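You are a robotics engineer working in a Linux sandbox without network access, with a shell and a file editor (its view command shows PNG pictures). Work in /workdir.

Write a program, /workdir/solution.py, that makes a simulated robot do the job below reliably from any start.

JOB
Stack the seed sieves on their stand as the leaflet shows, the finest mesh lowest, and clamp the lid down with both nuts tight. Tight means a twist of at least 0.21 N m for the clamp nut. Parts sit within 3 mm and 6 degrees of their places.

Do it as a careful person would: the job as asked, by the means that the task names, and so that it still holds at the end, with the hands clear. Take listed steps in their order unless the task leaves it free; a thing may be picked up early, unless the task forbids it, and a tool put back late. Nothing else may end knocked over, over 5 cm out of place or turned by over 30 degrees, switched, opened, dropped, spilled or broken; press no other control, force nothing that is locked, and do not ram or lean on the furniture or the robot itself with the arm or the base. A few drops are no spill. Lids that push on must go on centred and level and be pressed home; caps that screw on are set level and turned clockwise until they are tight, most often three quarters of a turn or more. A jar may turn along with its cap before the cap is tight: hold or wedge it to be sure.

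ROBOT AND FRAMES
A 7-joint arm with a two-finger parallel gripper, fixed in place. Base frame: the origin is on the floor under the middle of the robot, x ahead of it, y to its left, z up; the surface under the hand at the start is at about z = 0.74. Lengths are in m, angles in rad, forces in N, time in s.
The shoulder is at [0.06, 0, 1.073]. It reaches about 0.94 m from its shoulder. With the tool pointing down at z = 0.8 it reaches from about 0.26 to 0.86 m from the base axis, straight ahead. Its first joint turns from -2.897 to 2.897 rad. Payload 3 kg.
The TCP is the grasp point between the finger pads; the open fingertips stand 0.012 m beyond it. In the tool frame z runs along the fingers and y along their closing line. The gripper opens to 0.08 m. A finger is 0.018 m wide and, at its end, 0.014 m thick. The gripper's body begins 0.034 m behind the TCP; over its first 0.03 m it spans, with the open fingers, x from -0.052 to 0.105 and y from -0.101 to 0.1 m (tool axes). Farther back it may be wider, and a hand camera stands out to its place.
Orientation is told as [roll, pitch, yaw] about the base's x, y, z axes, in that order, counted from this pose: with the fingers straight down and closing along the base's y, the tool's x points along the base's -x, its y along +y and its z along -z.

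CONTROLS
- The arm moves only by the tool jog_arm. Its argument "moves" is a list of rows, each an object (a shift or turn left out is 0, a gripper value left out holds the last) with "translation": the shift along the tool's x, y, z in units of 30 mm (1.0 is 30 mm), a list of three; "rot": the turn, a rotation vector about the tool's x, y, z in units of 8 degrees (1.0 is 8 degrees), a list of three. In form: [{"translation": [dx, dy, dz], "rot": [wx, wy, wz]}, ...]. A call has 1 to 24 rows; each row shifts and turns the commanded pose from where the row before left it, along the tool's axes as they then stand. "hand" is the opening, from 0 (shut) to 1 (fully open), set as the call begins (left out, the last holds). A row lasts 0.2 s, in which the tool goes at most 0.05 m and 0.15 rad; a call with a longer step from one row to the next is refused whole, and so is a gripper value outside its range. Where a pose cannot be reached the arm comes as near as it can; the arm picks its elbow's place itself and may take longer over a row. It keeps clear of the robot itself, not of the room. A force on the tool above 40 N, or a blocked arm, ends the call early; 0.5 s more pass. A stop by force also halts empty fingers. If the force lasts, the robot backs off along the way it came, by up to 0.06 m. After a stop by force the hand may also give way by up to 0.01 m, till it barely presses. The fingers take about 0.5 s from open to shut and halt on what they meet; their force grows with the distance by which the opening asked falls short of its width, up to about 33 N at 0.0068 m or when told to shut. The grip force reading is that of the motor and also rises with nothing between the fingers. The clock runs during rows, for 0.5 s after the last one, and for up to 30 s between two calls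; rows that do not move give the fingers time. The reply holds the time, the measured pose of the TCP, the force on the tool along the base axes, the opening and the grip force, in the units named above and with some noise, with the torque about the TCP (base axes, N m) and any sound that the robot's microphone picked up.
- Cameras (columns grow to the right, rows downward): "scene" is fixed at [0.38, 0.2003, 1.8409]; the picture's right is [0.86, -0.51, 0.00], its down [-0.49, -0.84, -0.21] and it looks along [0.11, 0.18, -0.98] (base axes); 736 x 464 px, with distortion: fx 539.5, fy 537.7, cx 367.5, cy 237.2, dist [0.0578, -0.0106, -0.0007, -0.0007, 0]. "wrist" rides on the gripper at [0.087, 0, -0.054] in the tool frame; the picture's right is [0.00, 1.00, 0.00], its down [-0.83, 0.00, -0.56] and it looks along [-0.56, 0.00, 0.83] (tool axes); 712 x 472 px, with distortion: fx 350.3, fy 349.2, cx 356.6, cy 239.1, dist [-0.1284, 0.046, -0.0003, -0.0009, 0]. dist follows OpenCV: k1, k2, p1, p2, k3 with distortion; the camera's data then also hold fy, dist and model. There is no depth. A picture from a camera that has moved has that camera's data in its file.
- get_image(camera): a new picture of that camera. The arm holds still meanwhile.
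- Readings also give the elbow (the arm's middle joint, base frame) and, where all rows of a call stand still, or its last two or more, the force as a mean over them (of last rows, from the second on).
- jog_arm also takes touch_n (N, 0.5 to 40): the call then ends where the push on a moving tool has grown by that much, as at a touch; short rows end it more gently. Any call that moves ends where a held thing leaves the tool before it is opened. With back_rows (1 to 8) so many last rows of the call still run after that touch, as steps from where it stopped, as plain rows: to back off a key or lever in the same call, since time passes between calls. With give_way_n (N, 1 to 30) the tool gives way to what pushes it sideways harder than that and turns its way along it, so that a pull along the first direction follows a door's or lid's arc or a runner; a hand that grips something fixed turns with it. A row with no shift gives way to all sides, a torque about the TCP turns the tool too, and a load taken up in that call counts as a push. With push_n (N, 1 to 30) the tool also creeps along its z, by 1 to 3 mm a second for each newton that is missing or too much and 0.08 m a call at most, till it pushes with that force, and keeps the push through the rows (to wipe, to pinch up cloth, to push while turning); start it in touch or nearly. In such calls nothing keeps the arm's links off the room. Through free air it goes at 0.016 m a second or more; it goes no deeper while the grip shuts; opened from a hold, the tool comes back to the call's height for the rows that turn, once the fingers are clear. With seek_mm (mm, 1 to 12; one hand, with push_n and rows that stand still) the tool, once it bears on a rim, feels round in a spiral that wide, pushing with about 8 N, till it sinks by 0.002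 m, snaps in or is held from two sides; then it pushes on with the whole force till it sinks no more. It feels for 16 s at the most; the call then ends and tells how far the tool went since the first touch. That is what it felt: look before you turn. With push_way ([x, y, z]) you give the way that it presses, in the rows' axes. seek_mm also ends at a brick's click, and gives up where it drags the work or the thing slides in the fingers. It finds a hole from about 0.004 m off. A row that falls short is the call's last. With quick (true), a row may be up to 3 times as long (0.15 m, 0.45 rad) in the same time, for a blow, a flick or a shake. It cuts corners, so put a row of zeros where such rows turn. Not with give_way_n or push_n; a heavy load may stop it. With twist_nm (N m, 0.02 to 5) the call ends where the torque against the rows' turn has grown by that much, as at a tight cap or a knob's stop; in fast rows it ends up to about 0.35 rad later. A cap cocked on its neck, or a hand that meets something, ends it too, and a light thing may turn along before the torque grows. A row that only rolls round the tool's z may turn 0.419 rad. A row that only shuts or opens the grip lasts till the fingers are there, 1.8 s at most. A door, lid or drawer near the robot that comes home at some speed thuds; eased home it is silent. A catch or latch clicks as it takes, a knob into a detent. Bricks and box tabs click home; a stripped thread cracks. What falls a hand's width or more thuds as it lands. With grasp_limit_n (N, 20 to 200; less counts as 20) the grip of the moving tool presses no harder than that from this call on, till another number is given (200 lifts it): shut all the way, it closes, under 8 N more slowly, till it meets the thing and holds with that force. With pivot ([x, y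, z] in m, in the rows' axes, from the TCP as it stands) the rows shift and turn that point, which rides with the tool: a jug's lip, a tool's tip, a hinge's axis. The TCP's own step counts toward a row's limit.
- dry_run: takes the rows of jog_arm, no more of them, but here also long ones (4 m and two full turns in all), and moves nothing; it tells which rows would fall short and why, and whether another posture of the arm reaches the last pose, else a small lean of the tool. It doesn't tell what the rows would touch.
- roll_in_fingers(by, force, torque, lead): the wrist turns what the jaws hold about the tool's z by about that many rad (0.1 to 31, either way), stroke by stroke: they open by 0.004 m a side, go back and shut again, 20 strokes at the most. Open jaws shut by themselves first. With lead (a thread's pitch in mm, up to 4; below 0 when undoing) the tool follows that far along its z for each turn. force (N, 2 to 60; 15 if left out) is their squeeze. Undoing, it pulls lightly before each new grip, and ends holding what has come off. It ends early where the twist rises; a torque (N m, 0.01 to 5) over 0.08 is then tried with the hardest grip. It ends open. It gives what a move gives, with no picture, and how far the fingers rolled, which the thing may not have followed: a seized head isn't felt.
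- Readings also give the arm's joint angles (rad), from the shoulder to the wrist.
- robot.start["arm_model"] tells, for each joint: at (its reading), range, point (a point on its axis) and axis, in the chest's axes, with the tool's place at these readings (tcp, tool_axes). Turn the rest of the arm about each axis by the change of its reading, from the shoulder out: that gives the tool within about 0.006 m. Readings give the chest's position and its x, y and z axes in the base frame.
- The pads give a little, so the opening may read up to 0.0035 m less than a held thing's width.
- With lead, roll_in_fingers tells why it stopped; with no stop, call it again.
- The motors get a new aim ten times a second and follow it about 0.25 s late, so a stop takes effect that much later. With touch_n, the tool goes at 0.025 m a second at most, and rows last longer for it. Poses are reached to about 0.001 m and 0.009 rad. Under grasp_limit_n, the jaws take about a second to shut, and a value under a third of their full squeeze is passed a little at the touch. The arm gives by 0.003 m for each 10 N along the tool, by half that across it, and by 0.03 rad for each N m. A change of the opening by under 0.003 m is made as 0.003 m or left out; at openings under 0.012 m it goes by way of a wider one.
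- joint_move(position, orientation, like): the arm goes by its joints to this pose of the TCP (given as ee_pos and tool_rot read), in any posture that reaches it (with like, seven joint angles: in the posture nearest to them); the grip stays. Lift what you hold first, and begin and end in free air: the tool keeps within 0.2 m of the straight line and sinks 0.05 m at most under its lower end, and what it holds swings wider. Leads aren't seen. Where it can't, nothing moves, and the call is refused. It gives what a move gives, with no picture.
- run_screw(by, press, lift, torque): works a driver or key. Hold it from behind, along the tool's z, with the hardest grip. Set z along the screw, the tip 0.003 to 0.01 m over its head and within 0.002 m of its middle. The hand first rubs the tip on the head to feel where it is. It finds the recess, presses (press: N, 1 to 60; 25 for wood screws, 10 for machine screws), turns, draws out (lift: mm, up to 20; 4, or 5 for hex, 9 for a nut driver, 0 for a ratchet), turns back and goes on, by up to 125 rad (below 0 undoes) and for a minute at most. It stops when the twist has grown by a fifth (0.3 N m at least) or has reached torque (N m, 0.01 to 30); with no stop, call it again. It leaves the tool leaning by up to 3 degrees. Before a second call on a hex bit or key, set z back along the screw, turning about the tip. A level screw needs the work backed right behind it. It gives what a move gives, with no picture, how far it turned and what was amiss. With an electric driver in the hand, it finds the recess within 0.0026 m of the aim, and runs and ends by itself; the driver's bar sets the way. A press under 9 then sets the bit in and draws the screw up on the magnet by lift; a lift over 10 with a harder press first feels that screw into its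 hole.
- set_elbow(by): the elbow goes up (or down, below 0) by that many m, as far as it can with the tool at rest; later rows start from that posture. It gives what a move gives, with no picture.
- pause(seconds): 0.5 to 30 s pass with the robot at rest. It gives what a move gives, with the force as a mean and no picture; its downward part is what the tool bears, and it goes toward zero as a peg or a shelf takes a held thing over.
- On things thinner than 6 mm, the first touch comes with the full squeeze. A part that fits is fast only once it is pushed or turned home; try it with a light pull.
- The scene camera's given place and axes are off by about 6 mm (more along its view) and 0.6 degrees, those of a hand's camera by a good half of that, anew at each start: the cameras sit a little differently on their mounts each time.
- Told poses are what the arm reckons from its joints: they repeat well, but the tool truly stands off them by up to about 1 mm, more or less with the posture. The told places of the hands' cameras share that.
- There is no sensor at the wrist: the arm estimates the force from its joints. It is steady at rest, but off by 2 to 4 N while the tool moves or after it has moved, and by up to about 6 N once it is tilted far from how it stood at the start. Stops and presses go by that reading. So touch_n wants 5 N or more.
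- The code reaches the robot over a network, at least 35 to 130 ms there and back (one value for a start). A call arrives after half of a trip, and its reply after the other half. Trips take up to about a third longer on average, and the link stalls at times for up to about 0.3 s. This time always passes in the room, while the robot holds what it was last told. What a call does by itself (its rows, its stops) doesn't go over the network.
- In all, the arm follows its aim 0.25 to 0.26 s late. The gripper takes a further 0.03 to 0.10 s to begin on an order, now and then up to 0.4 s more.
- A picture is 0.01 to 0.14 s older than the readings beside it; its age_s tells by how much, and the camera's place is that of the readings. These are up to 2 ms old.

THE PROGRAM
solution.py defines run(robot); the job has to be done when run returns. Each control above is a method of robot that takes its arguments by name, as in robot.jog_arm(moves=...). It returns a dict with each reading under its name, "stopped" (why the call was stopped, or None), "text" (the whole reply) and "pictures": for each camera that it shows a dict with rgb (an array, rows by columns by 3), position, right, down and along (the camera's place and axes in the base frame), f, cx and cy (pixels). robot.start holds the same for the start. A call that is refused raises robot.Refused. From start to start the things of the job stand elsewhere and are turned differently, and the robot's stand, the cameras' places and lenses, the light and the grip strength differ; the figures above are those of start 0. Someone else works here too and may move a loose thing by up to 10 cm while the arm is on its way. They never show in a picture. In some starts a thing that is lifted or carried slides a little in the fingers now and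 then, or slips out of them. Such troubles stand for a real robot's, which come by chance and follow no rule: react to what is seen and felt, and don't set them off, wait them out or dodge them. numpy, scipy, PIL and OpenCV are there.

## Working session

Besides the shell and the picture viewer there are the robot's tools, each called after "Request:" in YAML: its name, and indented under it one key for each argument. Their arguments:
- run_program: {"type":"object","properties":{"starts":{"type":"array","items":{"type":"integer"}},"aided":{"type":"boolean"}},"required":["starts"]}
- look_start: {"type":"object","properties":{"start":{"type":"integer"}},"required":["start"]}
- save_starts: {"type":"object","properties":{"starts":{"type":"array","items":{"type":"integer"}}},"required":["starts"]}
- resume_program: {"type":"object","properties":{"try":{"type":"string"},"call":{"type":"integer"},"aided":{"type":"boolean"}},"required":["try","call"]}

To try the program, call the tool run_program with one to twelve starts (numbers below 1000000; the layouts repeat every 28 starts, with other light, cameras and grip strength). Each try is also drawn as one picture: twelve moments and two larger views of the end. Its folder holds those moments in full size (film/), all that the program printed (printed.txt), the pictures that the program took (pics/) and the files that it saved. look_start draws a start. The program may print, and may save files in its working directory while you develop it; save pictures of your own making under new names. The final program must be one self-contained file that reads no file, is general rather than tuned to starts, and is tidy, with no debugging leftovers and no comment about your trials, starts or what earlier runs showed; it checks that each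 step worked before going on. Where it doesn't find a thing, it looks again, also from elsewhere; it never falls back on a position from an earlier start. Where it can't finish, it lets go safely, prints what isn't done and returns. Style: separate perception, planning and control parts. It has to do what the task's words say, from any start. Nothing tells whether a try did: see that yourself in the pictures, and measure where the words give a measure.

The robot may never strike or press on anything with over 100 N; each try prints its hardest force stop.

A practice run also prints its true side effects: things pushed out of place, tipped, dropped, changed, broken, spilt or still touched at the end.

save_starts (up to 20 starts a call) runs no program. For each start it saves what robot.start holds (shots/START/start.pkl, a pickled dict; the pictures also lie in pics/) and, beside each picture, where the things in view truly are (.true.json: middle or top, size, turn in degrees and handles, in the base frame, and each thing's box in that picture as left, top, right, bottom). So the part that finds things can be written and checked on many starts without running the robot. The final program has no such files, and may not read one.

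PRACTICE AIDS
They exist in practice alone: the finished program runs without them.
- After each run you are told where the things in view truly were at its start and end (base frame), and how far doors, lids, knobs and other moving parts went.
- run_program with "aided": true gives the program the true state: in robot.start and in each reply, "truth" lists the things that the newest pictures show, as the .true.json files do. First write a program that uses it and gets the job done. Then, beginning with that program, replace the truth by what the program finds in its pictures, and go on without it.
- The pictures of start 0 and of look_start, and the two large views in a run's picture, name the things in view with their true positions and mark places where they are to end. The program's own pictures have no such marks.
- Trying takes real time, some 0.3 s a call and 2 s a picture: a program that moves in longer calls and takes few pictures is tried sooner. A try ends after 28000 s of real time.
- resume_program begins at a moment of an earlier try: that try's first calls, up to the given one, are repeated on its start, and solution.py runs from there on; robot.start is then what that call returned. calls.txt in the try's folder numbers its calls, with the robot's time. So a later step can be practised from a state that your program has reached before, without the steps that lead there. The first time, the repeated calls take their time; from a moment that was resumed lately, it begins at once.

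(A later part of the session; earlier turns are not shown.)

```bash
cd /workdir && ls && wc -l src/* && cat src/g_control.py
```

```text
__pycache__
all.py
data
dev
mk.sh
mk2.sh
mkd.sh
mont.py
pics
runs
shots
solution.py
src
start0
tab.py
tab2.py
v
  118 src/a_geometry.py
  250 src/b_shapes.py
  184 src/c_view.py
   55 src/d_calib.py
  280 src/e_detect.py
  301 src/f_plan.py
  446 src/g_control.py
 1634 total
# ======================================================================================
# Control
# ======================================================================================

class Trouble(Exception):
    """A step did not go as planned; a fresh look and another attempt may mend it."""


class Arm:
    """Moves the tool to poses in the base frame and keeps the latest readings."""

    SQUEEZE = 30

    def __init__(self, robot):
        self.robot, self.camera = robot, Camera()
        self.read(robot.start)
        self.aim = self.pose

    def read(self, reply):
        self.pose = Pose(reply['ee_pos'], Rotation.from_euler('xyz', reply['tool_rot']).as_matrix() @ TOOL_DOWN)
        self.width, self.squeeze = reply['width'], reply['grasp_force']
        self.joints, self.stopped = reply['joint angles'], reply['stopped']

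    def look(self, held=None):
        view = View(self.robot.get_image(camera='wrist')['pictures']['wrist'], self.camera, self.width)
        if held:
            view.hand.append(Body(held.kind, view.tool @ held.pose))
        return view

    def holds(self, kind):
        return abs(self.width - kind.grip) < 0.0025

    def follow(self, poses, **options):
        """Jog through the poses, a row for each; tell whether the last one was reached."""
        for first in range(0, len(poses), 24):
            path = [self.aim, *poses[first:first + 24]]
            steps = [a.inverse() @ b for a, b in zip(path, path[1:])]
            rows = [{'translation': (step.p / 0.03).tolist(), 'rot': (np.degrees(turn_vector(step.R)) / 8).tolist()}
                    for step in steps]
            self.read(self.robot.jog_arm(moves=rows, **options))
            self.aim = path[-1]
            if self.stopped or self.pose.apart(self.aim) > 0.008:
                self.stopped = self.stopped or 'the pose is out of reach'
                self.aim = self.aim_after_stop(path)
                return False
        return True

    def aim_after_stop(self, path):
        """After a stop the commanded pose is the measured one, or lies on the path as far along as the tool got."""
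        passed = [a.towards(b, share) for a, b in zip(path, path[1:]) for share in np.linspace(0, 1, 21)]
        nearest = min(passed, key=self.pose.apart)
        return self.pose if 'measured' in self.stopped or self.pose.apart(nearest) > 0.005 else nearest

    def move(self, goal, step=0.015, **options):
        """Go straight to a nearby pose; tell whether it was reached."""
        count = 1 + int(max(length(goal.p - self.aim.p) / step, length(turn_vector(goal.R.T @ self.aim.R)) / 0.08))
        return self.follow([self.aim.towards(goal, (i + 1) / count) for i in range(count)], **options)

    def feel(self, goal):
        """Creep to a pose till something is touched; tell whether something was."""
        return not self.move(goal, step=0.002, touch_n=6)

    def lower(self, goal, creep=0.006 * UP):
        """Go down to a pose, creeping over the last part of the way, or till something is touched."""
        if self.move(goal.shifted(creep), touch_n=7):
            self.feel(goal)

    def rise(self, by):
        return self.move(self.aim.shifted(UP * by), step=0.008)

    def travel(self, goal, room):
        """Go to a pose by a free way; slowly and feeling for touches where the way is narrow."""
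        if abs(self.joints[2]) > 0.6:
            self.unwind()
        legs = choose_route(self.aim, goal, room)
        if legs is None:
            raise Trouble('there is no free way for the arm')
        for start, end, gap in legs:
            options = {'touch_n': 12} if gap < NARROW else {}
            if not self.follow(stance_steps(start, end, 0.02 if room.held or gap < 0.025 else 0.04), **options):
                raise Trouble(f'the arm was stopped on its way ({self.stopped})')
            if abs(self.joints[2]) > 0.08 and room.gap(self.aim) > 0.02:
                self.settle()

    def grip(self, opening):
        self.follow([self.aim] * 4, hand=min(opening / 0.08, 1.0), grasp_limit_n=self.SQUEEZE)

    def screw(self, by):
        """Run the nut between the fingers down; gives how far it has sunk and whether it has begun to bind."""
        reply = self.robot.roll_in_fingers(by=by, force=20, torque=TIGHT, lead=1000 * THREAD_PITCH)
        self.read(reply)
        self.aim = self.pose
        return reply['fingers rolled'] * THREAD_PITCH / (2 * np.pi), bool(self.stopped)

    def wrench(self):
        """Turn the nut on till it stands still and the fingers ride up from its flats; gives the twist that it bore.

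        The wrist's own torque reading is too rough for this.  Prising the fingers apart takes their squeeze
        times the width of a flat, and friction only adds to that.
        """
        opening, twist = self.width, 0.0
        self.grip(0)
        narrowest, squeeze = self.width, self.squeeze
        for _ in range(16):
            self.follow([self.aim @ Pose(R=turn([0, 0, angle])) for angle in (0.05, 0.1)])
            if self.width < narrowest + 0.0002:
                narrowest, squeeze = min(narrowest, self.width), self.squeeze
            elif self.width > narrowest + 0.001:
                twist = squeeze * NUT_FLAT
                break
        self.grip(opening)
        return twist

    def settle(self):
        """With the tool where it is, bring the elbow back up and make the robot's commanded pose equal the aim."""
        like = posture(self.robot.start['arm_model'], self.aim, self.joints)
        if abs(like - self.joints).max() < 1.0:
            with suppress(self.robot.Refused):
                self.swing_to(self.aim, like)

    def unwind(self):
        """High over everything, bring an elbow that has swung far out back up."""
        self.move(self.aim.at_height(1.15))
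        goal = tool_pose(bearing(self.aim.p), 0.45, 1.2)
        self.swing_to(goal, posture(self.robot.start['arm_model'], goal, self.robot.start['arm_model']['at']))

    def swing_to(self, goal, like):
        orientation = Rotation.from_matrix(goal.R @ TOOL_DOWN).as_euler('xyz')
        self.read(self.robot.joint_move(position=goal.p.tolist(), orientation=orientation.tolist(), like=like.tolist()))
        self.aim = self.pose if self.stopped else goal


class Job:
    """The job's steps, each of them checked, and what to do when one fails."""

    ATTEMPTS = 8
    LOOK_HEIGHT = 1.06
    # Places to look from: bearing from the stand, distance from the shoulder, roll.
    OUTLOOKS = ((-0.2, 0.64, -1.2), (0, 0.44, 0), (0.2, 0.64, 1.5))

    def __init__(self, robot):
        self.arm, self.scene = Arm(robot), Scene()
        self.troubles = (Trouble, robot.Refused)
        left, right = STEPS[-2:]
        self.to_do = [(self.place, step) for step in STEPS[:-1]]
        self.to_do += [(self.tighten, left), (self.place, right), (self.tighten, right), (self.tighten, left)]
        self.nut_heights, self.snug = {left: left.z, right: right.z}, set()
        self.held = None    # the part in the fingers, with its pose in the tool frame
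        self.grasps = []    # the tool poses with which the present part has been tried
        self.last_seen = None

    def loose_kinds(self):
        return [step.kind for action, step in self.to_do if action == self.place]

    # ---- looking ----

    def room(self, but=None):
        return Room(self.scene, self.arm.width, self.held, but)

    def look_from(self, angle, distance, roll):
        self.arm.travel(tool_pose(angle, distance, self.LOOK_HEIGHT, roll), self.room())
        return self.arm.look(self.held)

    def look_round(self, outlooks):
        ahead = bearing(self.scene.stand.pose.p)
        return [self.look_from(ahead + angle, distance, roll) for angle, distance, roll in outlooks]

    def survey(self):
        """Find the stand, calibrate the camera, and find everything else."""
        arm, scene = self.arm, self.scene
        views = [View(arm.robot.start['pictures']['wrist'], arm.camera, arm.width)]
        arm.move(arm.aim.at_height(1.12), step=0.03, hand=1.0)
        ahead = bearing(arm.aim.p)
        for angle in (0, -0.7, 0.7, -1.4, 1.4):
            if angle:
                views.append(self.look_from(ahead + angle, 0.42, 0))
            balance(arm.camera, views)
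            if scene.find_stand(views[-1:]):
                break
        else:
            raise Trouble('the stand is nowhere to be seen')
        views = views[-1:] + self.look_round((*self.OUTLOOKS, (0, distance_out(scene.stand.pose.p), 1.5)))
        balance(arm.camera, views)
        if not calibrate(arm.camera, views) or not scene.find_stand(views[1:]):
            raise Trouble('the stand cannot be made out')
        scene.find_surroundings(views[1:])
        scene.find_parts(self.loose_kinds(), views[1:])

    def rescan(self):
        """Look over the table anew."""
        self.arm.travel(tool_pose(bearing(self.arm.aim.p), 0.5, self.LOOK_HEIGHT), self.room())
        if not self.held:
            self.arm.grip(0.08)
        views = self.look_round(self.OUTLOOKS)
        if not self.scene.find_stand(views):
            raise Trouble('the stand cannot be made out')
        self.scene.find_parts(self.loose_kinds()[bool(self.held):], views)

    def comb(self, kind):
        """Look for a part from close by, first where it was last seen and then farther and farther from there."""
        scene = self.scene
        near = scene.usual_place(kind) if self.last_seen is None else self.last_seen
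        for tool in close_outlooks(near, scene):
            with suppress(Trouble):
                self.arm.travel(tool, self.room())
                search = kind, [self.arm.look()], tool.p, 0.3
                scene.loose += (scene.detect(*search) or scene.detect_fallen(*search))[:1]
            if scene.lying(kind) or self.arm.stopped:
                break
        if not scene.lying(kind):
            raise Trouble(f'no {kind.name} is to be seen')

    # ---- taking a part ----

    def plan_grasp(self, part, failed):
        grasp = choose_grasp(part, self.scene, failed)
        if grasp is None:
            self.drag(part)
            raise Trouble(f'the {part.kind.name} lay where the fingers cannot get round it')
        self.grasps.append(grasp[0])
        return grasp

    def drag(self, part):
        """Draw a part that is hemmed in or stands on edge into the open, if the fingertips can reach it."""
        arm, plan = self.arm, choose_drag(part, self.scene)
        if plan:
            tool, shift = plan
            arm.grip(0)
            arm.travel(tool.shifted(UP * APPROACH), self.room(part))
            arm.lower(tool.shifted(UP * -0.008), creep=0.02 * UP)
            arm.rise(-0.0025)
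            arm.move(arm.aim.shifted(shift), step=0.002, touch_n=15)
            arm.rise(0.04)

    def fetch(self, kind):
        """Take a part from the table."""
        arm, scene, how = self.arm, self.scene, HANDLING[kind]
        if not scene.lying(kind):
            self.comb(kind)
        part, views, failed = scene.lying(kind)[0], [], list(self.grasps)
        self.last_seen = part.pose.p
        for height in (0.095, 0.005):
            tool, _ = self.plan_grasp(part, failed)
            arm.travel(tool.shifted(part.axis * APPROACH + UP * height), self.room(part))
            if not views:
                arm.grip(0.06)
            views.append(arm.look())
            if not scene.track_part(part, views):
                if scene.is_refuted(part, 0.025):
                    self.drag(part)
                scene.refuted.append(part)
                raise Trouble(f'the {kind.name} does not lie where it was seen')
        tool, hold = self.plan_grasp(part, failed)
        arm.grip(how.opening)
        arm.travel(tool.shifted(part.axis * APPROACH), self.room(part))
        arm.lower(tool, creep=0.006 * part.axis)
        if arm.pose.p[2] > tool.p[2] + 0.003:
            raise Trouble(f'the fingers met something above the {kind.name}')
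        if hold.p[2] - kind.height > FINGERTIP - 0.003:   # so flat a part needs the fingertips right on the ground
            arm.feel(tool.shifted(UP * -0.005))
        arm.grip(0)
        if not arm.holds(kind):
            raise Trouble(f'the fingers did not shut on the {kind.name}')
        scene.loose.remove(part)
        slack = (tool.p - arm.pose.p) @ arm.pose.R * (1, 0, 1)
        self.held = Body(kind, hold.shifted(slack))
        arm.rise(0.05)
        self.check_hold()

    def check_hold(self):
        """See how the part now lies in the fingers; gives the view."""
        arm, kind = self.arm, self.held.kind
        view = arm.look()
        if not arm.holds(kind):
            raise Trouble(f'the {kind.name} has left the fingers')
        self.held = in_hand(self.held, view, self.scene.screens())
        if self.held.match < Scene.GOOD_MATCH:
            raise Trouble(f'the {kind.name} does not lie in the fingers as it should')
        view.hand.append(Body(kind, view.tool @ self.held.pose))
        return view

    def put_back(self):
        """Set the held part down where it was taken from."""
        tool = self.grasps[-1]
        self.arm.travel(tool.shifted(UP * 0.05), self.room())
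        self.arm.lower(tool.shifted(UP * -0.004), creep=0.02 * UP)
        self.let_go(self.held.kind)

    def let_go(self, kind):
        self.arm.grip(max(self.arm.width + 0.006, HANDLING[kind].opening))
        self.held = None
        self.arm.rise(0.04)

    def back_off(self, kind):
        """After a failed step, lift the hand clear, with the part only if it is properly held."""
        self.arm.follow([self.arm.aim] * 2)
        if self.held:
            self.last_seen = (self.arm.pose @ self.held.pose).p
        if self.held and self.arm.holds(kind):
            self.arm.rise(0.03)
        else:
            self.let_go(kind)

    # ---- putting a part on the stand ----

    def install(self, step):
        """Put the held part in its place and let go of it."""
        arm, scene, how = self.arm, self.scene, HANDLING[step.kind]
        yaw = choose_placing(step, self.held, scene)
        if yaw is None:
            raise Trouble(f'{step} lies too crooked in the fingers')

        def over(height):
            return tool_at_place(step.place(scene.stand), self.held, yaw).shifted(UP * height)

        def seated():
            """How high the part stays when the fingertips come to rest before it does."""
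            return max(0, FINGERTIP - self.held.pose.p[2]) if step.kind is WASHER else 0

        def home():
            return arm.holds(step.kind) and arm.pose.p[2] < over(seated() + 0.003).p[2]

        away = scene.stand.pose.R[:, 1]
        hover, views = how.entry + 0.012, []
        before = {BAR: 0.05 * UP - 0.045 * away, LID: 0.03 * UP, **dict.fromkeys(SIEVES, -0.09 * away)}
        before = before.get(step.kind, 0.02 * UP - 0.05 * over(0).R[:, 0] * (1, 1, 0))
        for offset in (before, 0):
            arm.travel(over(hover).shifted(offset), self.room())
            views.append(self.check_hold())
            if step.kind is BAR and len(views) > 1:
                break
            if not scene.refit_stand(views, (step.x, 0, step.z + how.entry)):
                raise Trouble('the stand is no longer where it was')
        for offset in SEARCH_PATTERN @ unit(over(0).R.T[:2] * (1, 1, 0)):
            arm.move(over(how.entry + 0.003).shifted(offset), step=0.004)
            arm.feel(over(seated() - 0.004).shifted(offset))
            if not home():
                self.check_hold()
            if home():
                break
        else:
            raise Trouble(f'{step} does not go home')
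        self.let_go(step.kind)
        if not scene.shows_in_place(step, [arm.look()]):
            raise Trouble(f'{step} does not sit in its place')

    def inspect(self, step):
        """Look at the step's place from two sides; tell whether its part sits there."""
        views = []
        for turned in (-0.6, 0.6):
            over = self.scene.stand.pose @ upright([step.x, 0, STUD_TOP + 0.045], np.pi / 2 + turned)
            self.arm.travel(over @ Pose(R=TOOL_DOWN), self.room())
            views.append(self.arm.look())
        return self.scene.refit_stand(views, (step.x, 0, step.z)) and self.scene.shows_in_place(step, views)

    def place(self, step, attempt):
        """One attempt at bringing a part to its place, from wherever it is now."""
        if attempt:
            self.back_off(step.kind)
            if self.held and attempt % 2 == 0:
                self.put_back()
            self.rescan()
        missing = len(self.scene.lying(step.kind)) < self.loose_kinds().count(step.kind)
        if self.held or not (self.grasps and missing and self.inspect(step)):
            if not self.held:
                self.fetch(step.kind)
            self.install(step)
        self.scene.mount(step.kind, step.x, step.z)
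        self.grasps, self.scene.refuted, self.last_seen = [], [], None

    # ---- tightening ----

    def straddle(self, step, z):
        """Bring the open fingers down round a nut that stands at this height on its stud."""
        arm, scene, how = self.arm, self.scene, HANDLING[NUT]
        hold = upright([step.x, 0, z], how.facing) @ Pose(how.point, TOOL_DOWN)
        arm.travel((scene.stand.pose @ hold).shifted(UP * 0.04), self.room())
        arm.grip(how.opening)
        if not scene.refit_stand([arm.look()], (step.x, 0, z)):
            raise Trouble('the stand is no longer where it was')
        tool = scene.stand.pose @ hold
        arm.lower(tool)
        if arm.pose.p[2] > tool.p[2] + 0.003:
            raise Trouble(f'the fingers met something above {step}')

    def tighten(self, step, attempt):
        """One attempt at running a nut down its stud till it is tight."""
        arm = self.arm
        if attempt:
            self.back_off(NUT)
            self.rescan()
        for _ in range(8):
            self.straddle(step, max(self.nut_heights[step], NUT_SEAT + 0.001))
            if step in self.snug:
                twist = arm.wrench()
                self.snug.remove(step)
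            else:
                twist, (sunk, binds) = 0.0, arm.screw(18)
                self.nut_heights[step] -= sunk
                if binds or self.nut_heights[step] < NUT_SEAT - 0.002:
                    self.snug.add(step)
            arm.rise(0.04)
            if twist >= TIGHT:
                break
        else:
            raise Trouble(f'{step} does not come tight')
        self.snug.add(step)
        if not self.scene.shows_in_place(replace(step, z=NUT_SEAT + 0.001), [arm.look()]):
            raise Trouble(f'{step} binds above its washer')
        print(f'{str(step).capitalize()} bears a twist of more than {twist:.2f} N m.')

    # ---- the whole job ----

    def persist(self, action, step):
        """Do a step, with fresh attempts if it fails."""
        for attempt in range(self.ATTEMPTS):
            try:
                return action(step, attempt)
            except self.troubles as trouble:
                print(f'Attempt {attempt + 1} to {action.__name__} {step}: {trouble}.')
        raise Trouble(f'all attempts to {action.__name__} {step} have failed')

    def retire(self):
        """Set down what is still held and take the hand clear."""
        with suppress(*self.troubles):
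            if self.to_do:
                self.back_off(self.to_do[0][1].kind)
            if self.held:
                self.put_back()
            self.arm.travel(tool_pose(bearing(self.arm.aim.p), 0.4, 1.1), self.room())

    def run(self):
        try:
            self.survey()
            while self.to_do:
                self.persist(*self.to_do[0])
                self.to_do.pop(0)
            print('The sieves are stacked and the lid is clamped down with both nuts tight.')
        except self.troubles as trouble:
            undone = ', '.join(f'{action.__name__} {step}' for action, step in self.to_do)
            print(f'Stopping, as {trouble}.  Not done: {undone}.')
        self.retire()


def run(robot):
    Job(robot).run()
```

```bash
cd /workdir && cat src/f_plan.py
```

```text
# ======================================================================================
# Planning
# ======================================================================================

UPPER_ARM, FOREARM, FOREARM_KINK = 0.3266, 0.3928, 0.2117
KNUCKLE_BACK, WRIST_ASIDE = 0.207, 0.088
ROLL_MIDDLE, ROLL_RANGE = 0.785, 2.72
FINGERTIP = 0.0128
NARROW = 0.012
APPROACH = 0.045
HAND = Kind('hand', (Prism(-0.16, -0.034, half=(0.033, 0.110)),
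                     Prism(-0.11, -0.034, half=(0.080, 0.020), at=(0.027, 0)),
                     Prism(-0.30, -0.10, 0.050)))
# From the wrist's middle: x points along the forearm to the elbow, z along the wrist's axis.
FOREARM_SHAPE = Kind('forearm', (Prism(-0.056, 0.130, 0.052), Prism(-0.056, 0.120, half=(0.19, 0.05), at=(0.19, 0))))


@dataclass(frozen=True)
class Handling:
    """How a kind of part is taken and put in its place."""
    point: tuple      # where the TCP goes, in the part's frame
    opening: float    # of the fingers, before taking it and after letting go
    pitches: tuple    # possible turns of the tool about its closing line
    rolls: tuple      # possible turns about its x, which the part follows as the fingers shut
    facing: float     # the tool's best turn at the stand, from the stand's x
    entry: float      # how far above its place the part begins to enter


NUT_PITCHES = (0, 0.1, -0.1, 0.2, -0.2, -0.28, 0.3, 0.4, 0.5, 0.58, 0.66, 0.74)
HANDLING = {
    **dict.fromkeys(SIEVES, Handling((0, WALL_RADIUS, 0.024), 0.018, (0, 0.2, -0.2), (0, 0.08, 0.16, 0.24, 0.32, 0.4), np.pi + 0.1, 0.006)),
    LID: Handling((0, 0, 0.026), 0.040, (0, 0.15, -0.15, 0.3, 0.45), (0,), np.pi / 2 + 0.9, 0.006),
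    BAR: Handling((0, 0, 0.010), 0.042, (0,), (0,), np.pi, STUD_TOP - SHOULDER_Z),
    WASHER: Handling((0, 0, 0.007), 0.036, NUT_PITCHES, (0,), np.pi / 2, STUD_TOP - SHOULDER_Z - BAR.height),
    NUT: Handling((0, 0, 0.015), 0.040, NUT_PITCHES, (0,), np.pi / 2, 0.007),
}


@dataclass(frozen=True)
class Step:
    """A part and its place on the stand."""
    kind: Kind
    x: float
    z: float

    def __str__(self):
        return f"the {'left ' * (self.x < 0)}{'right ' * (self.x > 0)}{self.kind.name}"

    def place(self, stand):
        return stand.pose @ Pose([self.x, 0, self.z])


STEPS = (*(Step(kind, 0, BASE_TOP + i * STACK_PITCH) for i, kind in enumerate((*SIEVES, LID))),
         Step(BAR, 0, SHOULDER_Z),
         *(Step(kind, x, STUD_TOP - HANDLING[kind].entry) for kind in (WASHER, NUT) for x in (-POST_X, POST_X)))
NUT_SEAT = SHOULDER_Z + BAR.height + WASHER.height
THREAD_PITCH, NUT_FLAT = 0.00125, 0.0107
TIGHT = 0.21
# Shifts along the tool's x and y to try when a part does not enter its place.
SEARCH_PATTERN = 0.0013 * np.array([(0, 0), (1, 0), (-1, 0), (0, 1), (0, -1), (2, 0), (-2, 0),
                                    (1, 1), (-1, -1), (1, -1), (-1, 1), (0, 2), (0, -2)])


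def stance(pose):
    """A tool pose as the arm sees it: bearing, distance, height, roll, and lean about the outward and left axes."""
    angle, lean = bearing(pose.p), swing(-UP, pose.R[:, 2])
    roll = wrap(Pose(R=turn(-lean) @ pose.R @ TOOL_DOWN).yaw - angle, ROLL_MIDDLE)
    return np.array([angle, distance_out(pose.p), pose.p[2], roll, *(lean @ turn(UP * angle))[:2]])


def tool_pose(angle, distance, height, roll=0.0, lean_x=0.0, lean_y=0.0):
    """The inverse of `stance`."""
    local = Pose([distance, 0, height], turn([lean_x, lean_y, 0]) @ turn(UP * roll) @ TOOL_DOWN)
    return upright([*SHOULDER[:2], 0], angle) @ local


def posture(model, tool, joints):
    """Joint angles near the given ones that reach the tool pose with the elbow right over the line to the wrist."""
    def miss(angles):
        pose = Pose(UP * SHOULDER[2])
        for axis, point, change in zip(model['axis'], model['point'], np.insert(angles, 2, 0) - model['at']):
            pose = pose @ Pose(point, turn(np.multiply(axis, change))) @ Pose(point).inverse()
        pose = pose @ Pose(model['tcp'], np.transpose(model['tool_axes']))
        return np.r_[pose.p - tool.p, 0.2 * turn_vector(pose.R @ tool.R.T)]

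    return np.insert(least_squares(miss, np.delete(joints, 2)).x, 2, 0)


def forearm_pose(tool):
    """Where the forearm is, with the elbow up."""
    fingers_way = tool.R[:, 2]
    knuckle = tool.p - KNUCKLE_BACK * fingers_way
    left = heading(bearing(knuckle) + np.pi / 2)
    back = unit(SHOULDER - knuckle)
    for _ in range(3):
        axis = np.cross(fingers_way, back)
        axis = unit(axis * np.sign(axis @ left) + 0.1 * left)
        wrist = knuckle + WRIST_ASIDE * unit(np.cross(axis, fingers_way))
        span = length(SHOULDER - wrist)
        rise = np.arccos(np.clip((span ** 2 + FOREARM ** 2 - UPPER_ARM ** 2) / (2 * span * FOREARM), -1, 1))
        back = turn(heading(bearing(wrist) + np.pi / 2) * (rise + FOREARM_KINK)) @ (SHOULDER - wrist) / span
    across = unit(np.cross(axis, back))
    return Pose(wrist, np.column_stack([back, across, np.cross(back, across)]))


def strain(tool):
    """0 for a pose that the arm reaches with ease, 1 at the end of its reach or of its roll."""
    forearm = forearm_pose(tool)
    span = length(forearm.p - SHOULDER)
    bent_back = -tool.R[:, 2] @ np.cross(forearm.R[:, 0], forearm.R[:, 2])
    return max(0, (span - 0.700) / 0.0175, (0.26 - span) / 0.04, (bent_back - 0.2) / 0.25,
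               (abs(stance(tool)[3] - ROLL_MIDDLE) - ROLL_RANGE) / 0.2 + 1)


class Room:
    """The free space over the table, for the hand with this opening and with what it holds."""

    def __init__(self, scene, opening, held=None, but=None):
        self.scene, self.held, self.fingers = scene, held, fingers(opening)
        self.tall = np.vstack([np.zeros((1, 3))] + [body.surface for body in scene.screens()])
        self.low = np.vstack([np.zeros((1, 3))] + [body.surface for body in scene.trays + scene.loose if body is not but])
        self.low = self.low[self.low[:, 2] > TABLE_Z + TRAY_FLOOR + 0.001]

    def tall_gap(self, tool):
        """How far the arm and its load stay from the stand and the leaflet."""
        bodies = [Body(HAND, tool), Body(self.fingers, tool), Body(FOREARM_SHAPE, forearm_pose(tool))]
        return min(body.gap(self.tall) for body in bodies + self.load(tool))

    def low_gaps(self, body):
        """How far a part of the hand stays from the ground, and how far from what lies on it."""
        surface = body.surface
        surface = surface[surface[:, 2] < surface[:, 2].min() + TRAY_FLOOR]
        height = (surface - self.scene.on_ground(surface))[:, 2].min()
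        return height, height if height > 0.08 else body.gap(self.low)

    def load(self, tool):
        return [Body(self.held.kind, tool @ self.held.pose)] if self.held else []

    def gap(self, tool):
        bodies = [Body(HAND, tool), Body(self.fingers, tool), *self.load(tool)]
        return min(self.tall_gap(tool), *(2 * min(self.low_gaps(body)) for body in bodies))


def shortfall(gap, wanted):
    """A cost that is 0 for the wanted gap and 1 at a touch, and grows fast beyond."""
    return max(0, 1 - gap / wanted) ** 3


def choose_grasp(body, scene, avoid=()):
    """The best tool pose to take a part with, and the part's pose in the shut hand; None if there is none.

    Poses like those in `avoid` have failed before and count as worse.
    """
    kind, how = body.kind, HANDLING[body.kind]
    room, shut = Room(scene, how.opening, but=body), fingers(kind.grip)
    spins = np.arange(0, 2 * np.pi, np.pi / 18) + bearing(body.pose.p) - body.pose.yaw if kind.patch else (0, np.pi)
    resting, options = body.pose.at_height(max(body.pose.p[2], scene.on_ground(body.pose.p)[0, 2])), []
    for spin, pitch, roll, raised in product(spins, how.pitches, how.rolls, (0, 0.003, 0.006)):
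        hold = upright(UP * raised, spin) @ Pose(how.point, turn([0, pitch, 0]) @ TOOL_DOWN)
        tool = resting @ hold @ Pose(R=turn([roll, 0, 0]))
        lean = np.arccos(min(1, -tool.R[2, 2]))
        twist = wrap(Pose(R=tool.R @ TOOL_DOWN).yaw - bearing(tool.p), ROLL_MIDDLE) - (how.facing - np.pi / 2)
        cost = 0.5 * lean + abs(pitch) * (0.3 + 20 * kind.radius) + 0.03 * abs(twist) + 40 * raised
        cost += sum(0.1 for other in avoid if length(turn_vector(other.R.T @ tool.R)) < 0.3)
        options.append((cost, tool, hold))
    best_cost, best = np.inf, None
    for cost, tool, hold in sorted(options, key=lambda option: option[0]):
        if cost >= best_cost:
            break
        effort = max(strain(tool), strain(tool.shifted(UP * 0.09)))
        if effort > 1:
            continue
        tall = min(room.tall_gap(tool), room.tall_gap(tool.shifted(body.axis * APPROACH)))
        low = min(room.low_gaps(Body(HAND, tool)))
        if tall < 0.002 or low < 0:
            continue
        tips = np.min([room.low_gaps(Body(pair, tool)) for pair in (room.fingers, shut)], 0)
        cost += 0.3 * effort ** 2 + 2 * shortfall(tall, 0.035) + shortfall(low, 0.012)
        cost += sum(0.6 * shortfall(gap, 0.004) for gap in tips)
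        if tips.min() > -0.001 and cost < best_cost:
            best_cost, best = cost, (tool, hold.inverse())
    return best


def choose_drag(body, scene):
    """A tool pose with the shut fingertips on a part, and a shift that draws it into the open; None if there is none."""
    room = Room(scene, 0, but=body)
    things = np.vstack([room.tall, room.low])

    def freedom(shift):
        return sum(Body(body.kind, body.pose.shifted(share * shift)).gap(points, 0.1) * weight
                   for share in (0.3, 0.6, 1) for points, weight in ((things, 3), (room.tall, 1)))

    shift = max((0.05 * heading(angle) for angle in np.arange(0, 2 * np.pi, np.pi / 8)), key=freedom)
    top = body.pose.out(UP * (SIEVE_FLOOR if body.kind in SIEVES else body.kind.height))
    for lean, yaw in product((0, 0.2, 0.4, 0.6), np.arange(0, 2 * np.pi, np.pi / 12)):
        axes = turn(lean * np.cross(UP, unit(shift))) @ turn(UP * yaw) @ TOOL_DOWN
        lowest = np.r_[np.clip(-30 * axes[2, :2], -1, 1) * (0.008, 0.009), FINGERTIP]
        tool = Pose(top - axes @ lowest, axes)
        if all(strain(pose) < 0.9 and room.tall_gap(pose) > 0.006 for pose in (tool, tool.shifted(shift))):
            return tool, shift
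    return None


def tool_at_place(place, held, yaw):
    """The tool pose that brings the held part to its place; `yaw` is the tool's turn from the place's x."""
    hold = held.pose.inverse()
    spin = yaw - (np.arctan2(hold.R[1, 1], hold.R[0, 1]) - np.pi / 2)
    if not held.kind.patch:
        spin = np.pi * round(spin / np.pi)
    return place @ upright((0, 0, 0), spin) @ hold


def choose_placing(step, held, scene):
    """The best turn of the tool for putting the held part in its place, or None."""
    how = HANDLING[held.kind]
    room, options = Room(scene, how.opening), []
    for change in np.arange(-np.pi, np.pi, np.pi / 24) if held.kind.patch else (0, -np.pi):
        tool = tool_at_place(step.place(scene.stand), held, how.facing + change)
        gap = min(body.gap(room.tall) for body in (Body(HAND, tool), Body(FOREARM_SHAPE, forearm_pose(tool))))
        effort = max(strain(tool), strain(tool.shifted(UP * 0.06)))
        if gap > 0.004 and effort < 1:
            options.append((0.3 * abs(change) + effort + 2 * shortfall(gap, 0.02), how.facing + change))
    return min(options)[1] if options else None


def close_outlooks(near, scene):
    """Tool poses from which the camera sees the table from close by, beginning at a place and working outward."""
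    room = Room(scene, 0.08)
    unseen = grid_round(np.r_[near[:2], TABLE_Z + BASE_TOP + 0.002], 0.36, 0.03)
    unseen = unseen[(abs(distance_out(unseen) - 0.62) < 0.3) & ~np.array([scene.stand.covers(point) for point in unseen])]
    unseen = unseen[np.argsort(length(unseen[:, :2] - near[:2]))]
    stances = product(bearing(near) + np.arange(-0.6, 0.61, 0.15), (0.4, 0.5, 0.6, 0.7, 0.78), (0.89, 0.98), (-1.5, 0, 1.5, 3.0))
    tools = [tool for tool in (tool_pose(*each) for each in stances) if strain(tool) < 0.8 and room.gap(tool) > 0.03]
    sights = []
    for tool in tools:
        eye = tool @ TOLD_MOUNT
        local = eye.into(unseen)
        right, down = (local[:, :2] / local[:, 2:].clip(1e-3, None)).T
        hidden = np.any([body.hides(eye.p, unseen) for body in scene.screens()], 0)
        sights.append((abs(right) < 0.7) & (abs(down - 0.2) < 0.4) & (length(local) < 0.33) & ~hidden)
    sights = np.array(sights).reshape(len(tools), -1)
    while sights.any():
        sights = sights[:, sights.any(0)]
        best = np.argmax(sights @ (1 / (5 + np.arange(sights.shape[1]))))
        yield tools[best]
        sights = sights[:, ~sights[best]]


def stance_steps(start, end, step):
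    """Tool poses from one stance to another, about `step` apart."""
    change = end - start
    shift = length([change[0] * max(start[1], end[1]), *change[1:3]])
    turning = max(abs(change[0] + change[3]), abs(change[3])) + length(change[4:])
    count = int(np.ceil(max(shift, 0.33 * turning) / step - 1e-6))
    return [tool_pose(*(start + change * (i + 1) / count)) for i in range(count)]


def choose_route(start, goal, room):
    """A short, free way between two tool poses: legs of (stance, stance, least gap); None if there is none."""
    if room.tall_gap(goal) < -0.002:
        return None
    first, last = stance(start), stance(goal)
    least = min(0.010, room.gap(start) - 0.002, room.gap(goal) - 0.002)
    most = max(1, strain(start), strain(goal))
    top = max(first[2], last[2])
    checked = {}

    def check(a, b):
        key = (*a, *b)
        if key not in checked:
            gaps = []
            for pose in stance_steps(a, b, 0.02):
                gaps.append(room.gap(pose) if strain(pose) <= most else -1)
                if gaps[-1] < least:
                    break
            checked[key] = min(gaps), sum(shortfall(gap, 0.04) + 0.06 * (min(gaps) < NARROW) for gap in gaps)
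        return checked[key]

    routes = [[first, last]]
    for height, distance in product([top] + [z for z in (0.86, 0.93, 1.0, 1.06, 1.12) if z > top + 0.01], (1, 0.75, 0.5, 0.42, 0.35)):
        above = [np.r_[end[:2], height, end[3:]] for end in (first, last)]
        inward = [np.r_[end[0], distance, height, end[3], 0, 0] if end[1] > distance else end for end in above]
        routes.append([first, above[0], *inward, above[1], last])
        routes.append([first, *inward, last])
    routes = [[(a, b) for a, b in zip(route, route[1:]) if length(a - b) > 1e-5] for route in routes]
    costs = [sum(0.05 + 0.02 * len(stance_steps(*leg, 0.02)) for leg in legs) for legs in routes]
    best_cost, best = np.inf, None
    for i in np.argsort(costs):
        cost, legs = costs[i], []
        for a, b in routes[i]:
            if cost >= best_cost:
                break
            gap, closeness = check(a, b)
            cost += closeness if gap >= least else np.inf
            legs.append((a, b, gap))
        if cost < best_cost:
            best_cost, best = cost, legs
    return best
```

```bash
cd /workdir && cat src/e_detect.py src/d_calib.py
```

```text
def tone(rgb):
    """Colour as two log ratios, which shade leaves alone, and a log brightness."""
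    logs = np.log(np.clip(rgb, 0, None) + np.float32(10))
    return np.stack([logs[..., 0] - logs[..., 1], logs[..., 1] - logs[..., 2], logs.mean(-1)], -1)


def likeness(rgb, colour):
    """From 0 to 1: how like this colour these pixels are."""
    wanted = tone(colour)
    gap = tone(rgb) - wanted
    hue_gap = length(gap[..., :2]) / (0.09 + 0.25 * length(wanted[:2]))
    return np.exp(-0.5 * (hue_gap ** 2 + (gap[..., 2] / 0.35) ** 2)).astype(np.float32)


def balance(camera, views):
    """Set the colour gains so that the table's wood has its usual colour."""
    pixels = np.vstack([view.smooth[::6, ::6].reshape(-1, 3) for view in views])
    red, yellow, level = tone(pixels).T
    wood = (red > 0) & (red < 0.3) & (yellow > 0.1) & (yellow < 0.5) & (level > np.median(level) - 0.2)
    if wood.sum() > 100:
        camera.gains = (WOOD / np.median(pixels[wood], 0)).astype(np.float32)


def looks_right(body, views, screens=()):
    """Has a round thing the colours of its kind?"""
    kind, votes = body.kind, []
    if kind.patch is None:
        return True
    radius, z = kind.patch
    for view in views:
        own, around = (body.pose.out(circle((0, 0), r, z)[:, :3]) for r in (radius, 0.026))
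        own = own[view.sees(own, [*view.hand, *screens])]
        if len(own) < 12:
            continue
        colour = np.median(view.colours(own), 0)
        if kind in SIEVES:
            nearest = min(SIEVES, key=lambda other: length((tone(other.colour) - tone(colour))[:2]))
            votes.append(nearest is kind and likeness(colour, kind.colour) > 0.03)
        elif kind is WASHER:
            votes.append(likeness(colour, kind.colour) > 0.08)
        else:
            darker = np.percentile(tone(view.colours(around))[:, 2], 60) - tone(colour)[2]
            votes.append(darker > 0.3 and likeness(colour, kind.colour) > 0.02)
    return bool(votes) and np.mean(votes) >= 0.5


def best_apart(scores, places, count, apart):
    """Indices of the best scores, no two of them at places nearer than `apart`."""
    scores, chosen = scores.copy(), []
    while len(chosen) < count and len(scores) and scores.max() > 0.1:
        chosen.append(scores.argmax())
        scores[length(places - places[chosen[-1]]) < apart] = 0
    return chosen


def thinned(points, count):
    return points[np.linspace(0, len(points), count, endpoint=False).astype(int)]


def spot_round(kind, view, places, screens):
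    """Poses at which the view may show a round thing: its colour is there, and so is its rim."""
    tint = cv2.dilate(likeness(view.smooth * view.camera.gains, kind.colour), np.ones((9, 9)))
    patch = thinned(circle((0, 0), *kind.patch), 8)[:, :3]
    places = places[sample(tint, view.project(places[:, None] + patch)).mean(1) > 0.15]
    if len(places):
        places = places[view.sees(places + UP * kind.height, screens)]
    if not len(places):
        return []
    rim = thinned(kind.solids[0].outline(kind.solids[0].top), 28)
    fine = np.array(list(product(*[(-0.00225, -0.00075, 0.00075, 0.00225)] * 2, [0])))
    normals = view.edge_pixels(places[:, None] + rim[:, :3], rim[:, 3:])[1]
    scores = np.array([view.agreement(view.project(places[:, None] + (rim[:, :3] + step)), normals).mean(1) for step in fine])
    places = places + fine[scores.argmax(0)]
    return [Pose(places[i]) for i in best_apart(scores.max(0) - 0.12, places, 10, kind.radius)]


def spot_oblong(kind, views, places, yaws, screens, count=2):
    """Poses at which the views may show a straight-sided thing: its colour fills its outline and ends there."""
    margin = np.clip(0.06 * kind.radius, 0.005, 0.012)
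    ring = np.vstack([thinned(kind.solids[0].border(grown), 28) for grown in (-margin, margin)])
    tints = [likeness(view.smooth * view.camera.gains, kind.colour) * view.inside for view in views]
    if kind is not LEAFLET:
        tops = places + UP * kind.solids[0].top
        slack = np.ones((13, 13) if kind is BAR else (80, 80))
        fills = [sample(cv2.dilate(tint, slack), view.project(tops))
                 * view.sees(tops, screens) for view, tint in zip(views, tints)]
        places = places[np.max(fills, 0) > 0.55]
    if not len(places):
        return []
    scores = []
    for yaw in yaws:
        points = (places[:, None] + upright((0, 0, 0), yaw).out(ring)).astype(np.float32)
        pixels = [view.project(points) for view in views]
        seen = sum(sample(view.inside, at) for view, at in zip(views, pixels))
        shade = sum(sample(tint, at) for tint, at in zip(tints, pixels)) / seen.clip(1, None)
        scores.append(shade[:, :28].mean(1) - shade[:, 28:].mean(1))
    best = np.argmax(scores, 0)
    return [upright(places[i], yaws[best[i]]) for i in best_apart(np.max(scores, 0), places, count, kind.radius)]


def facing_robot(pose):
    """Of a level pose and its half turn, the one whose y points away from the robot."""
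    return upright(pose.p, wrap(pose.yaw, bearing(pose.p) - np.pi / 2, np.pi))


def lying_spread(kind):
    """How far a part that lies on the table may be from a first guess at its pose."""
    lean = {NUT: 0.17, WASHER: 0.0, BAR: 0.0}.get(kind, 0.02)
    return [0.0025, 0.0025, 0.001, lean, lean, 0 if kind.patch else 0.03]


def fit_fallen(body, views, screens):
    """Like `fit`, for a part that may lean on something or lie on top of it."""
    pivot, spread = Pose(body.middle), [0.005, 0.005, 0.006, 0.1, 0.1, lying_spread(body.kind)[5]]
    guesses = [pivot @ Pose(R=turn(lean)) @ pivot.inverse() @ body.pose for lean in grid_round(0, 0.45, 0.2)]
    return clearest_first(fit(Body(body.kind, guess), views, spread, screens, tries=3000) for guess in guesses)[0]


def clearest_first(bodies):
    """The bodies in the order of their match, without those that overlap a better one."""
    kept = []
    for body in sorted(bodies, key=lambda body: -body.match):
        if all(length(body.pose.p - better.pose.p) > 1.5 * body.kind.solids[0].half[1] for better in kept):
            kept.append(body)
    return kept


def in_hand(held, view, screens):
    """The held part with its pose in the tool frame measured anew: first how far it has slid down, then the rest."""
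    slid = fit(Body(held.kind, view.tool @ held.pose), [view], [0, 0, 0.003, 0, 0, 0], screens, tries=200)
    spread = [0.002, 0.0005, 0.0015, 0.02, 0.08, 0.02 * (held.kind is BAR)]
    found = fit(slid, [view], spread, screens, frame=view.tool, tries=3000)
    return replace(found, pose=view.tool.inverse() @ found.pose)


class Scene:
    """What is known of the table: the stand with what is on it, the trays, the leaflet and the loose parts."""

    GOOD_MATCH, SURE_MATCH = 0.27, 0.42

    def __init__(self):
        self.stand = self.leaflet = self.stack = None
        self.trays, self.loose = [], []
        self.refuted = []   # parts that a closer look did not show where they were thought to be

    def screens(self):
        """The tall things."""
        stack = self.stack and Body(self.stack, self.stand.pose)
        return [body for body in (self.stand, stack, self.leaflet) if body]

    def lying(self, kind):
        return [body for body in self.loose if body.kind is kind]

    def usual_place(self, kind):
        """The middle of the tray for this kind of part."""
        return self.stand.pose.out([-0.29 if kind in (*SIEVES, SIEVE_TRAY) else 0.29, 0.03, 0])

    def mount(self, kind, x, z):
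        """Note that a part has been put on the stand."""
        solids = self.stack.solids if self.stack else ()
        self.stack = Kind('stack', solids + tuple(solid.moved(x, z) for solid in kind.solids))

    def on_ground(self, places, kind=None):
        """The places, each at the height at which a thing of this kind would lie there."""
        places = np.array(places, float, ndmin=2)
        places[:, 2] = TABLE_Z
        for tray in self.trays:
            local = tray.pose.into(places)[:, :2]
            places[(abs(local) < TRAY_HALF).all(1), 2] = TABLE_Z + TRAY_FLOOR
            overhang = {BAR: (0.05, 0), WASHER: (0.001, 0)}.get(kind)
            for riser in tray.kind.solids:
                if overhang and riser.top == RISER_TOP:
                    places[(abs(local - riser.at) < riser.half + overhang).all(1), 2] = TABLE_Z + RISER_TOP
        return places

    def find_stand(self, views):
        """Search the views for the stand; tell whether it was found."""
        places = grid_round(np.r_[SHOULDER[:2], TABLE_Z], 0.85, 0.006)
        poses = spot_oblong(STAND, views, places[distance_out(places) > 0.3], np.arange(0, np.pi, 0.09), [], 3)
        poses = [facing_robot(pose) for pose in poses] + ([self.stand.pose] if self.stand else [])
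        found = [fit(Body(STAND, pose), views, [0.004, 0.004, 0.002, 0, 0, 0.05],
                     [Body(self.stack, pose)] if self.stack else [], tries=4000) for pose in poses]
        best = max(found, key=lambda body: body.match, default=None)
        if best and best.match > 0.22:
            self.stand = best
        return self.stand is best and best is not None

    def refit_stand(self, views, at, screens=()):
        """Measure the stand's place anew, most exactly for its point `at`; tell whether it is still there."""
        found = fit(self.stand, views, [0.0012, 0.0012, 0.0005, 0.003, 0.003, 0.005],
                    [*self.screens()[1:], *screens], Pose(self.stand.pose.out(at)), tries=3000)
        if found.match < 0.2:
            return False
        self.stand = replace(found, pose=upright(found.pose.out(at), found.pose.yaw) @ Pose(at).inverse())
        return True

    def find_surroundings(self, views):
        """Find the leaflet behind the stand and the two trays beside it."""
        stand = self.stand.pose.at_height(TABLE_Z)
        spread = [0.005, 0.005, 0, 0, 0, 0.025]
        places = grid_round(stand.out([0, 0.33, 0]), 0.2, 0.008)
        for pose in spot_oblong(LEAFLET, views, places, stand.yaw + np.arange(-0.45, 0.46, 0.04), [], 1):
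            self.leaflet = fit(Body(LEAFLET, pose), views, spread, [self.stand])
        self.trays = []
        for kind in (SIEVE_TRAY, PARTS_TRAY):
            places = grid_round(np.r_[self.usual_place(kind)[:2], TABLE_Z], 0.18, 0.008)
            for pose in spot_oblong(kind, views, places, stand.yaw + np.arange(-0.45, 0.46, 0.04), [], 1):
                self.trays.append(fit(Body(kind, pose), views, spread, self.screens(), tries=3000))

    def find_parts(self, kinds, views):
        """Find the loose parts, the large ones first.  A kind is listed as often as it is to be found."""
        self.loose = []
        for kind in (LID, *SIEVES[::-1], BAR, NUT, WASHER):
            if kind in kinds:
                search = kind, views, self.stand.pose.p, 0.7
                found = [body for body in self.detect(*search) if not self.is_refuted(body, 0.005)]
                self.loose += (found or self.detect_fallen(*search))[:kinds.count(kind)]

    def track_part(self, part, views):
        """Measure a loose part's pose anew; tell whether the newest view shows it there."""
        screens = self.screens() + self.trays
        found = fit(part, views, lying_spread(part.kind), screens, tries=4000)
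        if found.match < self.SURE_MATCH and part.kind is not NUT:
            fallen = fit_fallen(part, views, screens)
            found = fallen if fallen.match > max(self.SURE_MATCH, found.match + 0.1) else found
        there = match_in(views[-1], found, screens) > self.GOOD_MATCH and looks_right(found, views[-1:], self.screens())
        if there:
            part.pose, part.match = found.pose, found.match
        return there

    def is_refuted(self, part, within):
        return any(other.kind is part.kind and length(part.pose.p - other.pose.p) < within for other in self.refuted)

    def shows_in_place(self, step, views):
        """Do the views show the step's part in its place on the stand?"""
        place = step.place(self.stand)
        lean = 0.01 if step.kind is BAR else 0.03
        found = fit(Body(step.kind, place), views, [0.001, 0.001, 0.002, lean, lean, 0], self.screens())
        off = place.inverse() @ found.pose
        return (found.match > self.GOOD_MATCH and length(off.p[:2]) < 0.003 and abs(off.p[2]) < 0.004 and off.tilt < 0.09
                and (step.kind is NUT or looks_right(found, views, self.screens())))

    def spot(self, kind, views, near, radius, raised=0.0):
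        """Rough guesses at things of this kind within `radius` of a place, so far above the ground."""
        places = grid_round(np.r_[near[:2], 0], radius, 0.006 if kind.patch else 0.004)
        places = self.on_ground(places[abs(distance_out(places) - 0.62) < 0.36], kind) + UP * raised
        if kind.patch:
            poses = [pose for view in views for pose in spot_round(kind, view, places, self.screens()[1:])]
        else:
            poses = map(facing_robot, spot_oblong(kind, views, places, np.arange(0, np.pi, 0.06), self.screens()))
        return [Body(kind, pose) for pose in poses if self.stands_free(Body(kind, pose), views)]

    def detect(self, kind, views, near, radius):
        """The things of this kind that the views show lying level on the ground, the clearest first."""
        found = []
        for guess in self.spot(kind, views, near, radius):
            if all(length(guess.pose.p - body.pose.p) > 0.003 for body in found):
                body = fit(guess, views, lying_spread(kind), self.screens(), tries=4000 if kind is NUT else 1500)
                if body.match > self.GOOD_MATCH and self.stands_free(body, views):
                    found.append(body)
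        return clearest_first(found)

    def detect_fallen(self, kind, views, near, radius):
        """Like `detect`, for things that lean on others or lie on top of them.  Small ones have too few edges for this."""
        if kind in (NUT, WASHER):
            return []
        guesses = [replace(guess, match=sum(match_in(view, guess, self.screens()) for view in views))
                   for raised in (0, 0.01, 0.02, 0.03) for guess in self.spot(kind, views, near, radius, raised)]
        found = [fit_fallen(guess, views, self.screens()) for guess in clearest_first(guesses)[:4]]
        return clearest_first(body for body in found if body.match > self.SURE_MATCH and self.stands_free(body, views))

    def stands_free(self, body, views):
        """Is a find in plain sight and of the right colours, so that it is no part of something else?"""
        rim = body.pose.out(body.kind.solids[0].border(0))
        shown = max(view.sees(rim, [*view.hand, *self.screens()]).mean() for view in views)
        larger = [other for other in (self.stand, *self.loose) if other.kind.radius > body.kind.radius + 0.005]
        inside = any(other.covers(body.pose.p) for other in larger)
        return shown > 0.6 and not inside and looks_right(body, views, self.screens())


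def feature_pairs(views):
    """Pixels that look alike in two views: a list of (view, view, pixels, pixels)."""
    sift, found, pairs = cv2.SIFT_create(contrastThreshold=0.01), [], []
    for view in views:
        grey = cv2.cvtColor(view.image * view.camera.gains, cv2.COLOR_RGB2GRAY).clip(0, 255).astype(np.uint8)
        keys, looks = sift.detectAndCompute(grey, view.inside.astype(np.uint8))
        small = [i for i, key in enumerate(keys) if key.size < 8]
        if len(small) > 10:
            found.append((view, np.array([keys[i].pt for i in small]) - 0.25, looks[small]))
    for (first, pixels_a, looks_a), (second, pixels_b, looks_b) in combinations(found, 2):
        alike = [(best.queryIdx, best.trainIdx) for best, other in cv2.BFMatcher().knnMatch(looks_a, looks_b, k=2)
                 if best.distance < 0.8 * other.distance]
        if alike and length(first.eye.p - second.eye.p) > 0.03:
            a, b = np.transpose(alike)
            pairs.append((first, second, pixels_a[a], pixels_b[b]))
    return pairs


def ray_gaps(first, second, pixels_a, pixels_b):
    """By how many pixels matching rays of two views miss each other."""
    base = unit(second.eye.p - first.eye.p)
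    rays_b = second.rays(pixels_b)
    across_a, across_b = np.cross(base, first.rays(pixels_a)), np.cross(base, rays_b)
    return first.focal[0] * (across_a * rays_b).sum(1) / np.hypot(length(across_a), length(across_b))


def calibrate(camera, views):
    """Find the camera's true mount from pictures taken with the hand open; tell whether it worked.

    The finger pads give its place, and features seen in several pictures give its turn.
    """
    still = copy(views[0])
    still.image = np.mean([view.image for view in views], 0)
    for cached in ('smooth', 'edge_field'):
        vars(still).pop(cached, None)
    pairs = feature_pairs(views)

    def settle_on_pads(spread):
        pads = fit(Body(PADS, still.tool), [still], spread, frame=still.tool, tries=6000)
        camera.mount = pads.pose.inverse() @ still.eye
        return pads.match

    def gaps(rotation, mount):
        camera.mount = Pose(R=turn(rotation)) @ mount
        misses = np.concatenate([ray_gaps(*pair) for pair in pairs] + [np.zeros(1)])
        return np.r_[misses, 50 * turn_vector(camera.mount.R @ TOLD_MOUNT.R.T)]

    camera.mount = TOLD_MOUNT
    settle_on_pads([0.004] * 3 + [0.005] * 3)
    for scale in (1.0, 0.35):
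        mount = camera.mount
        gaps(least_squares(gaps, np.zeros(3), args=(mount,), loss='cauchy', f_scale=scale, x_scale=1e-3).x, mount)
    return settle_on_pads([0.0005] * 3 + [0] * 3) > 0.5
```

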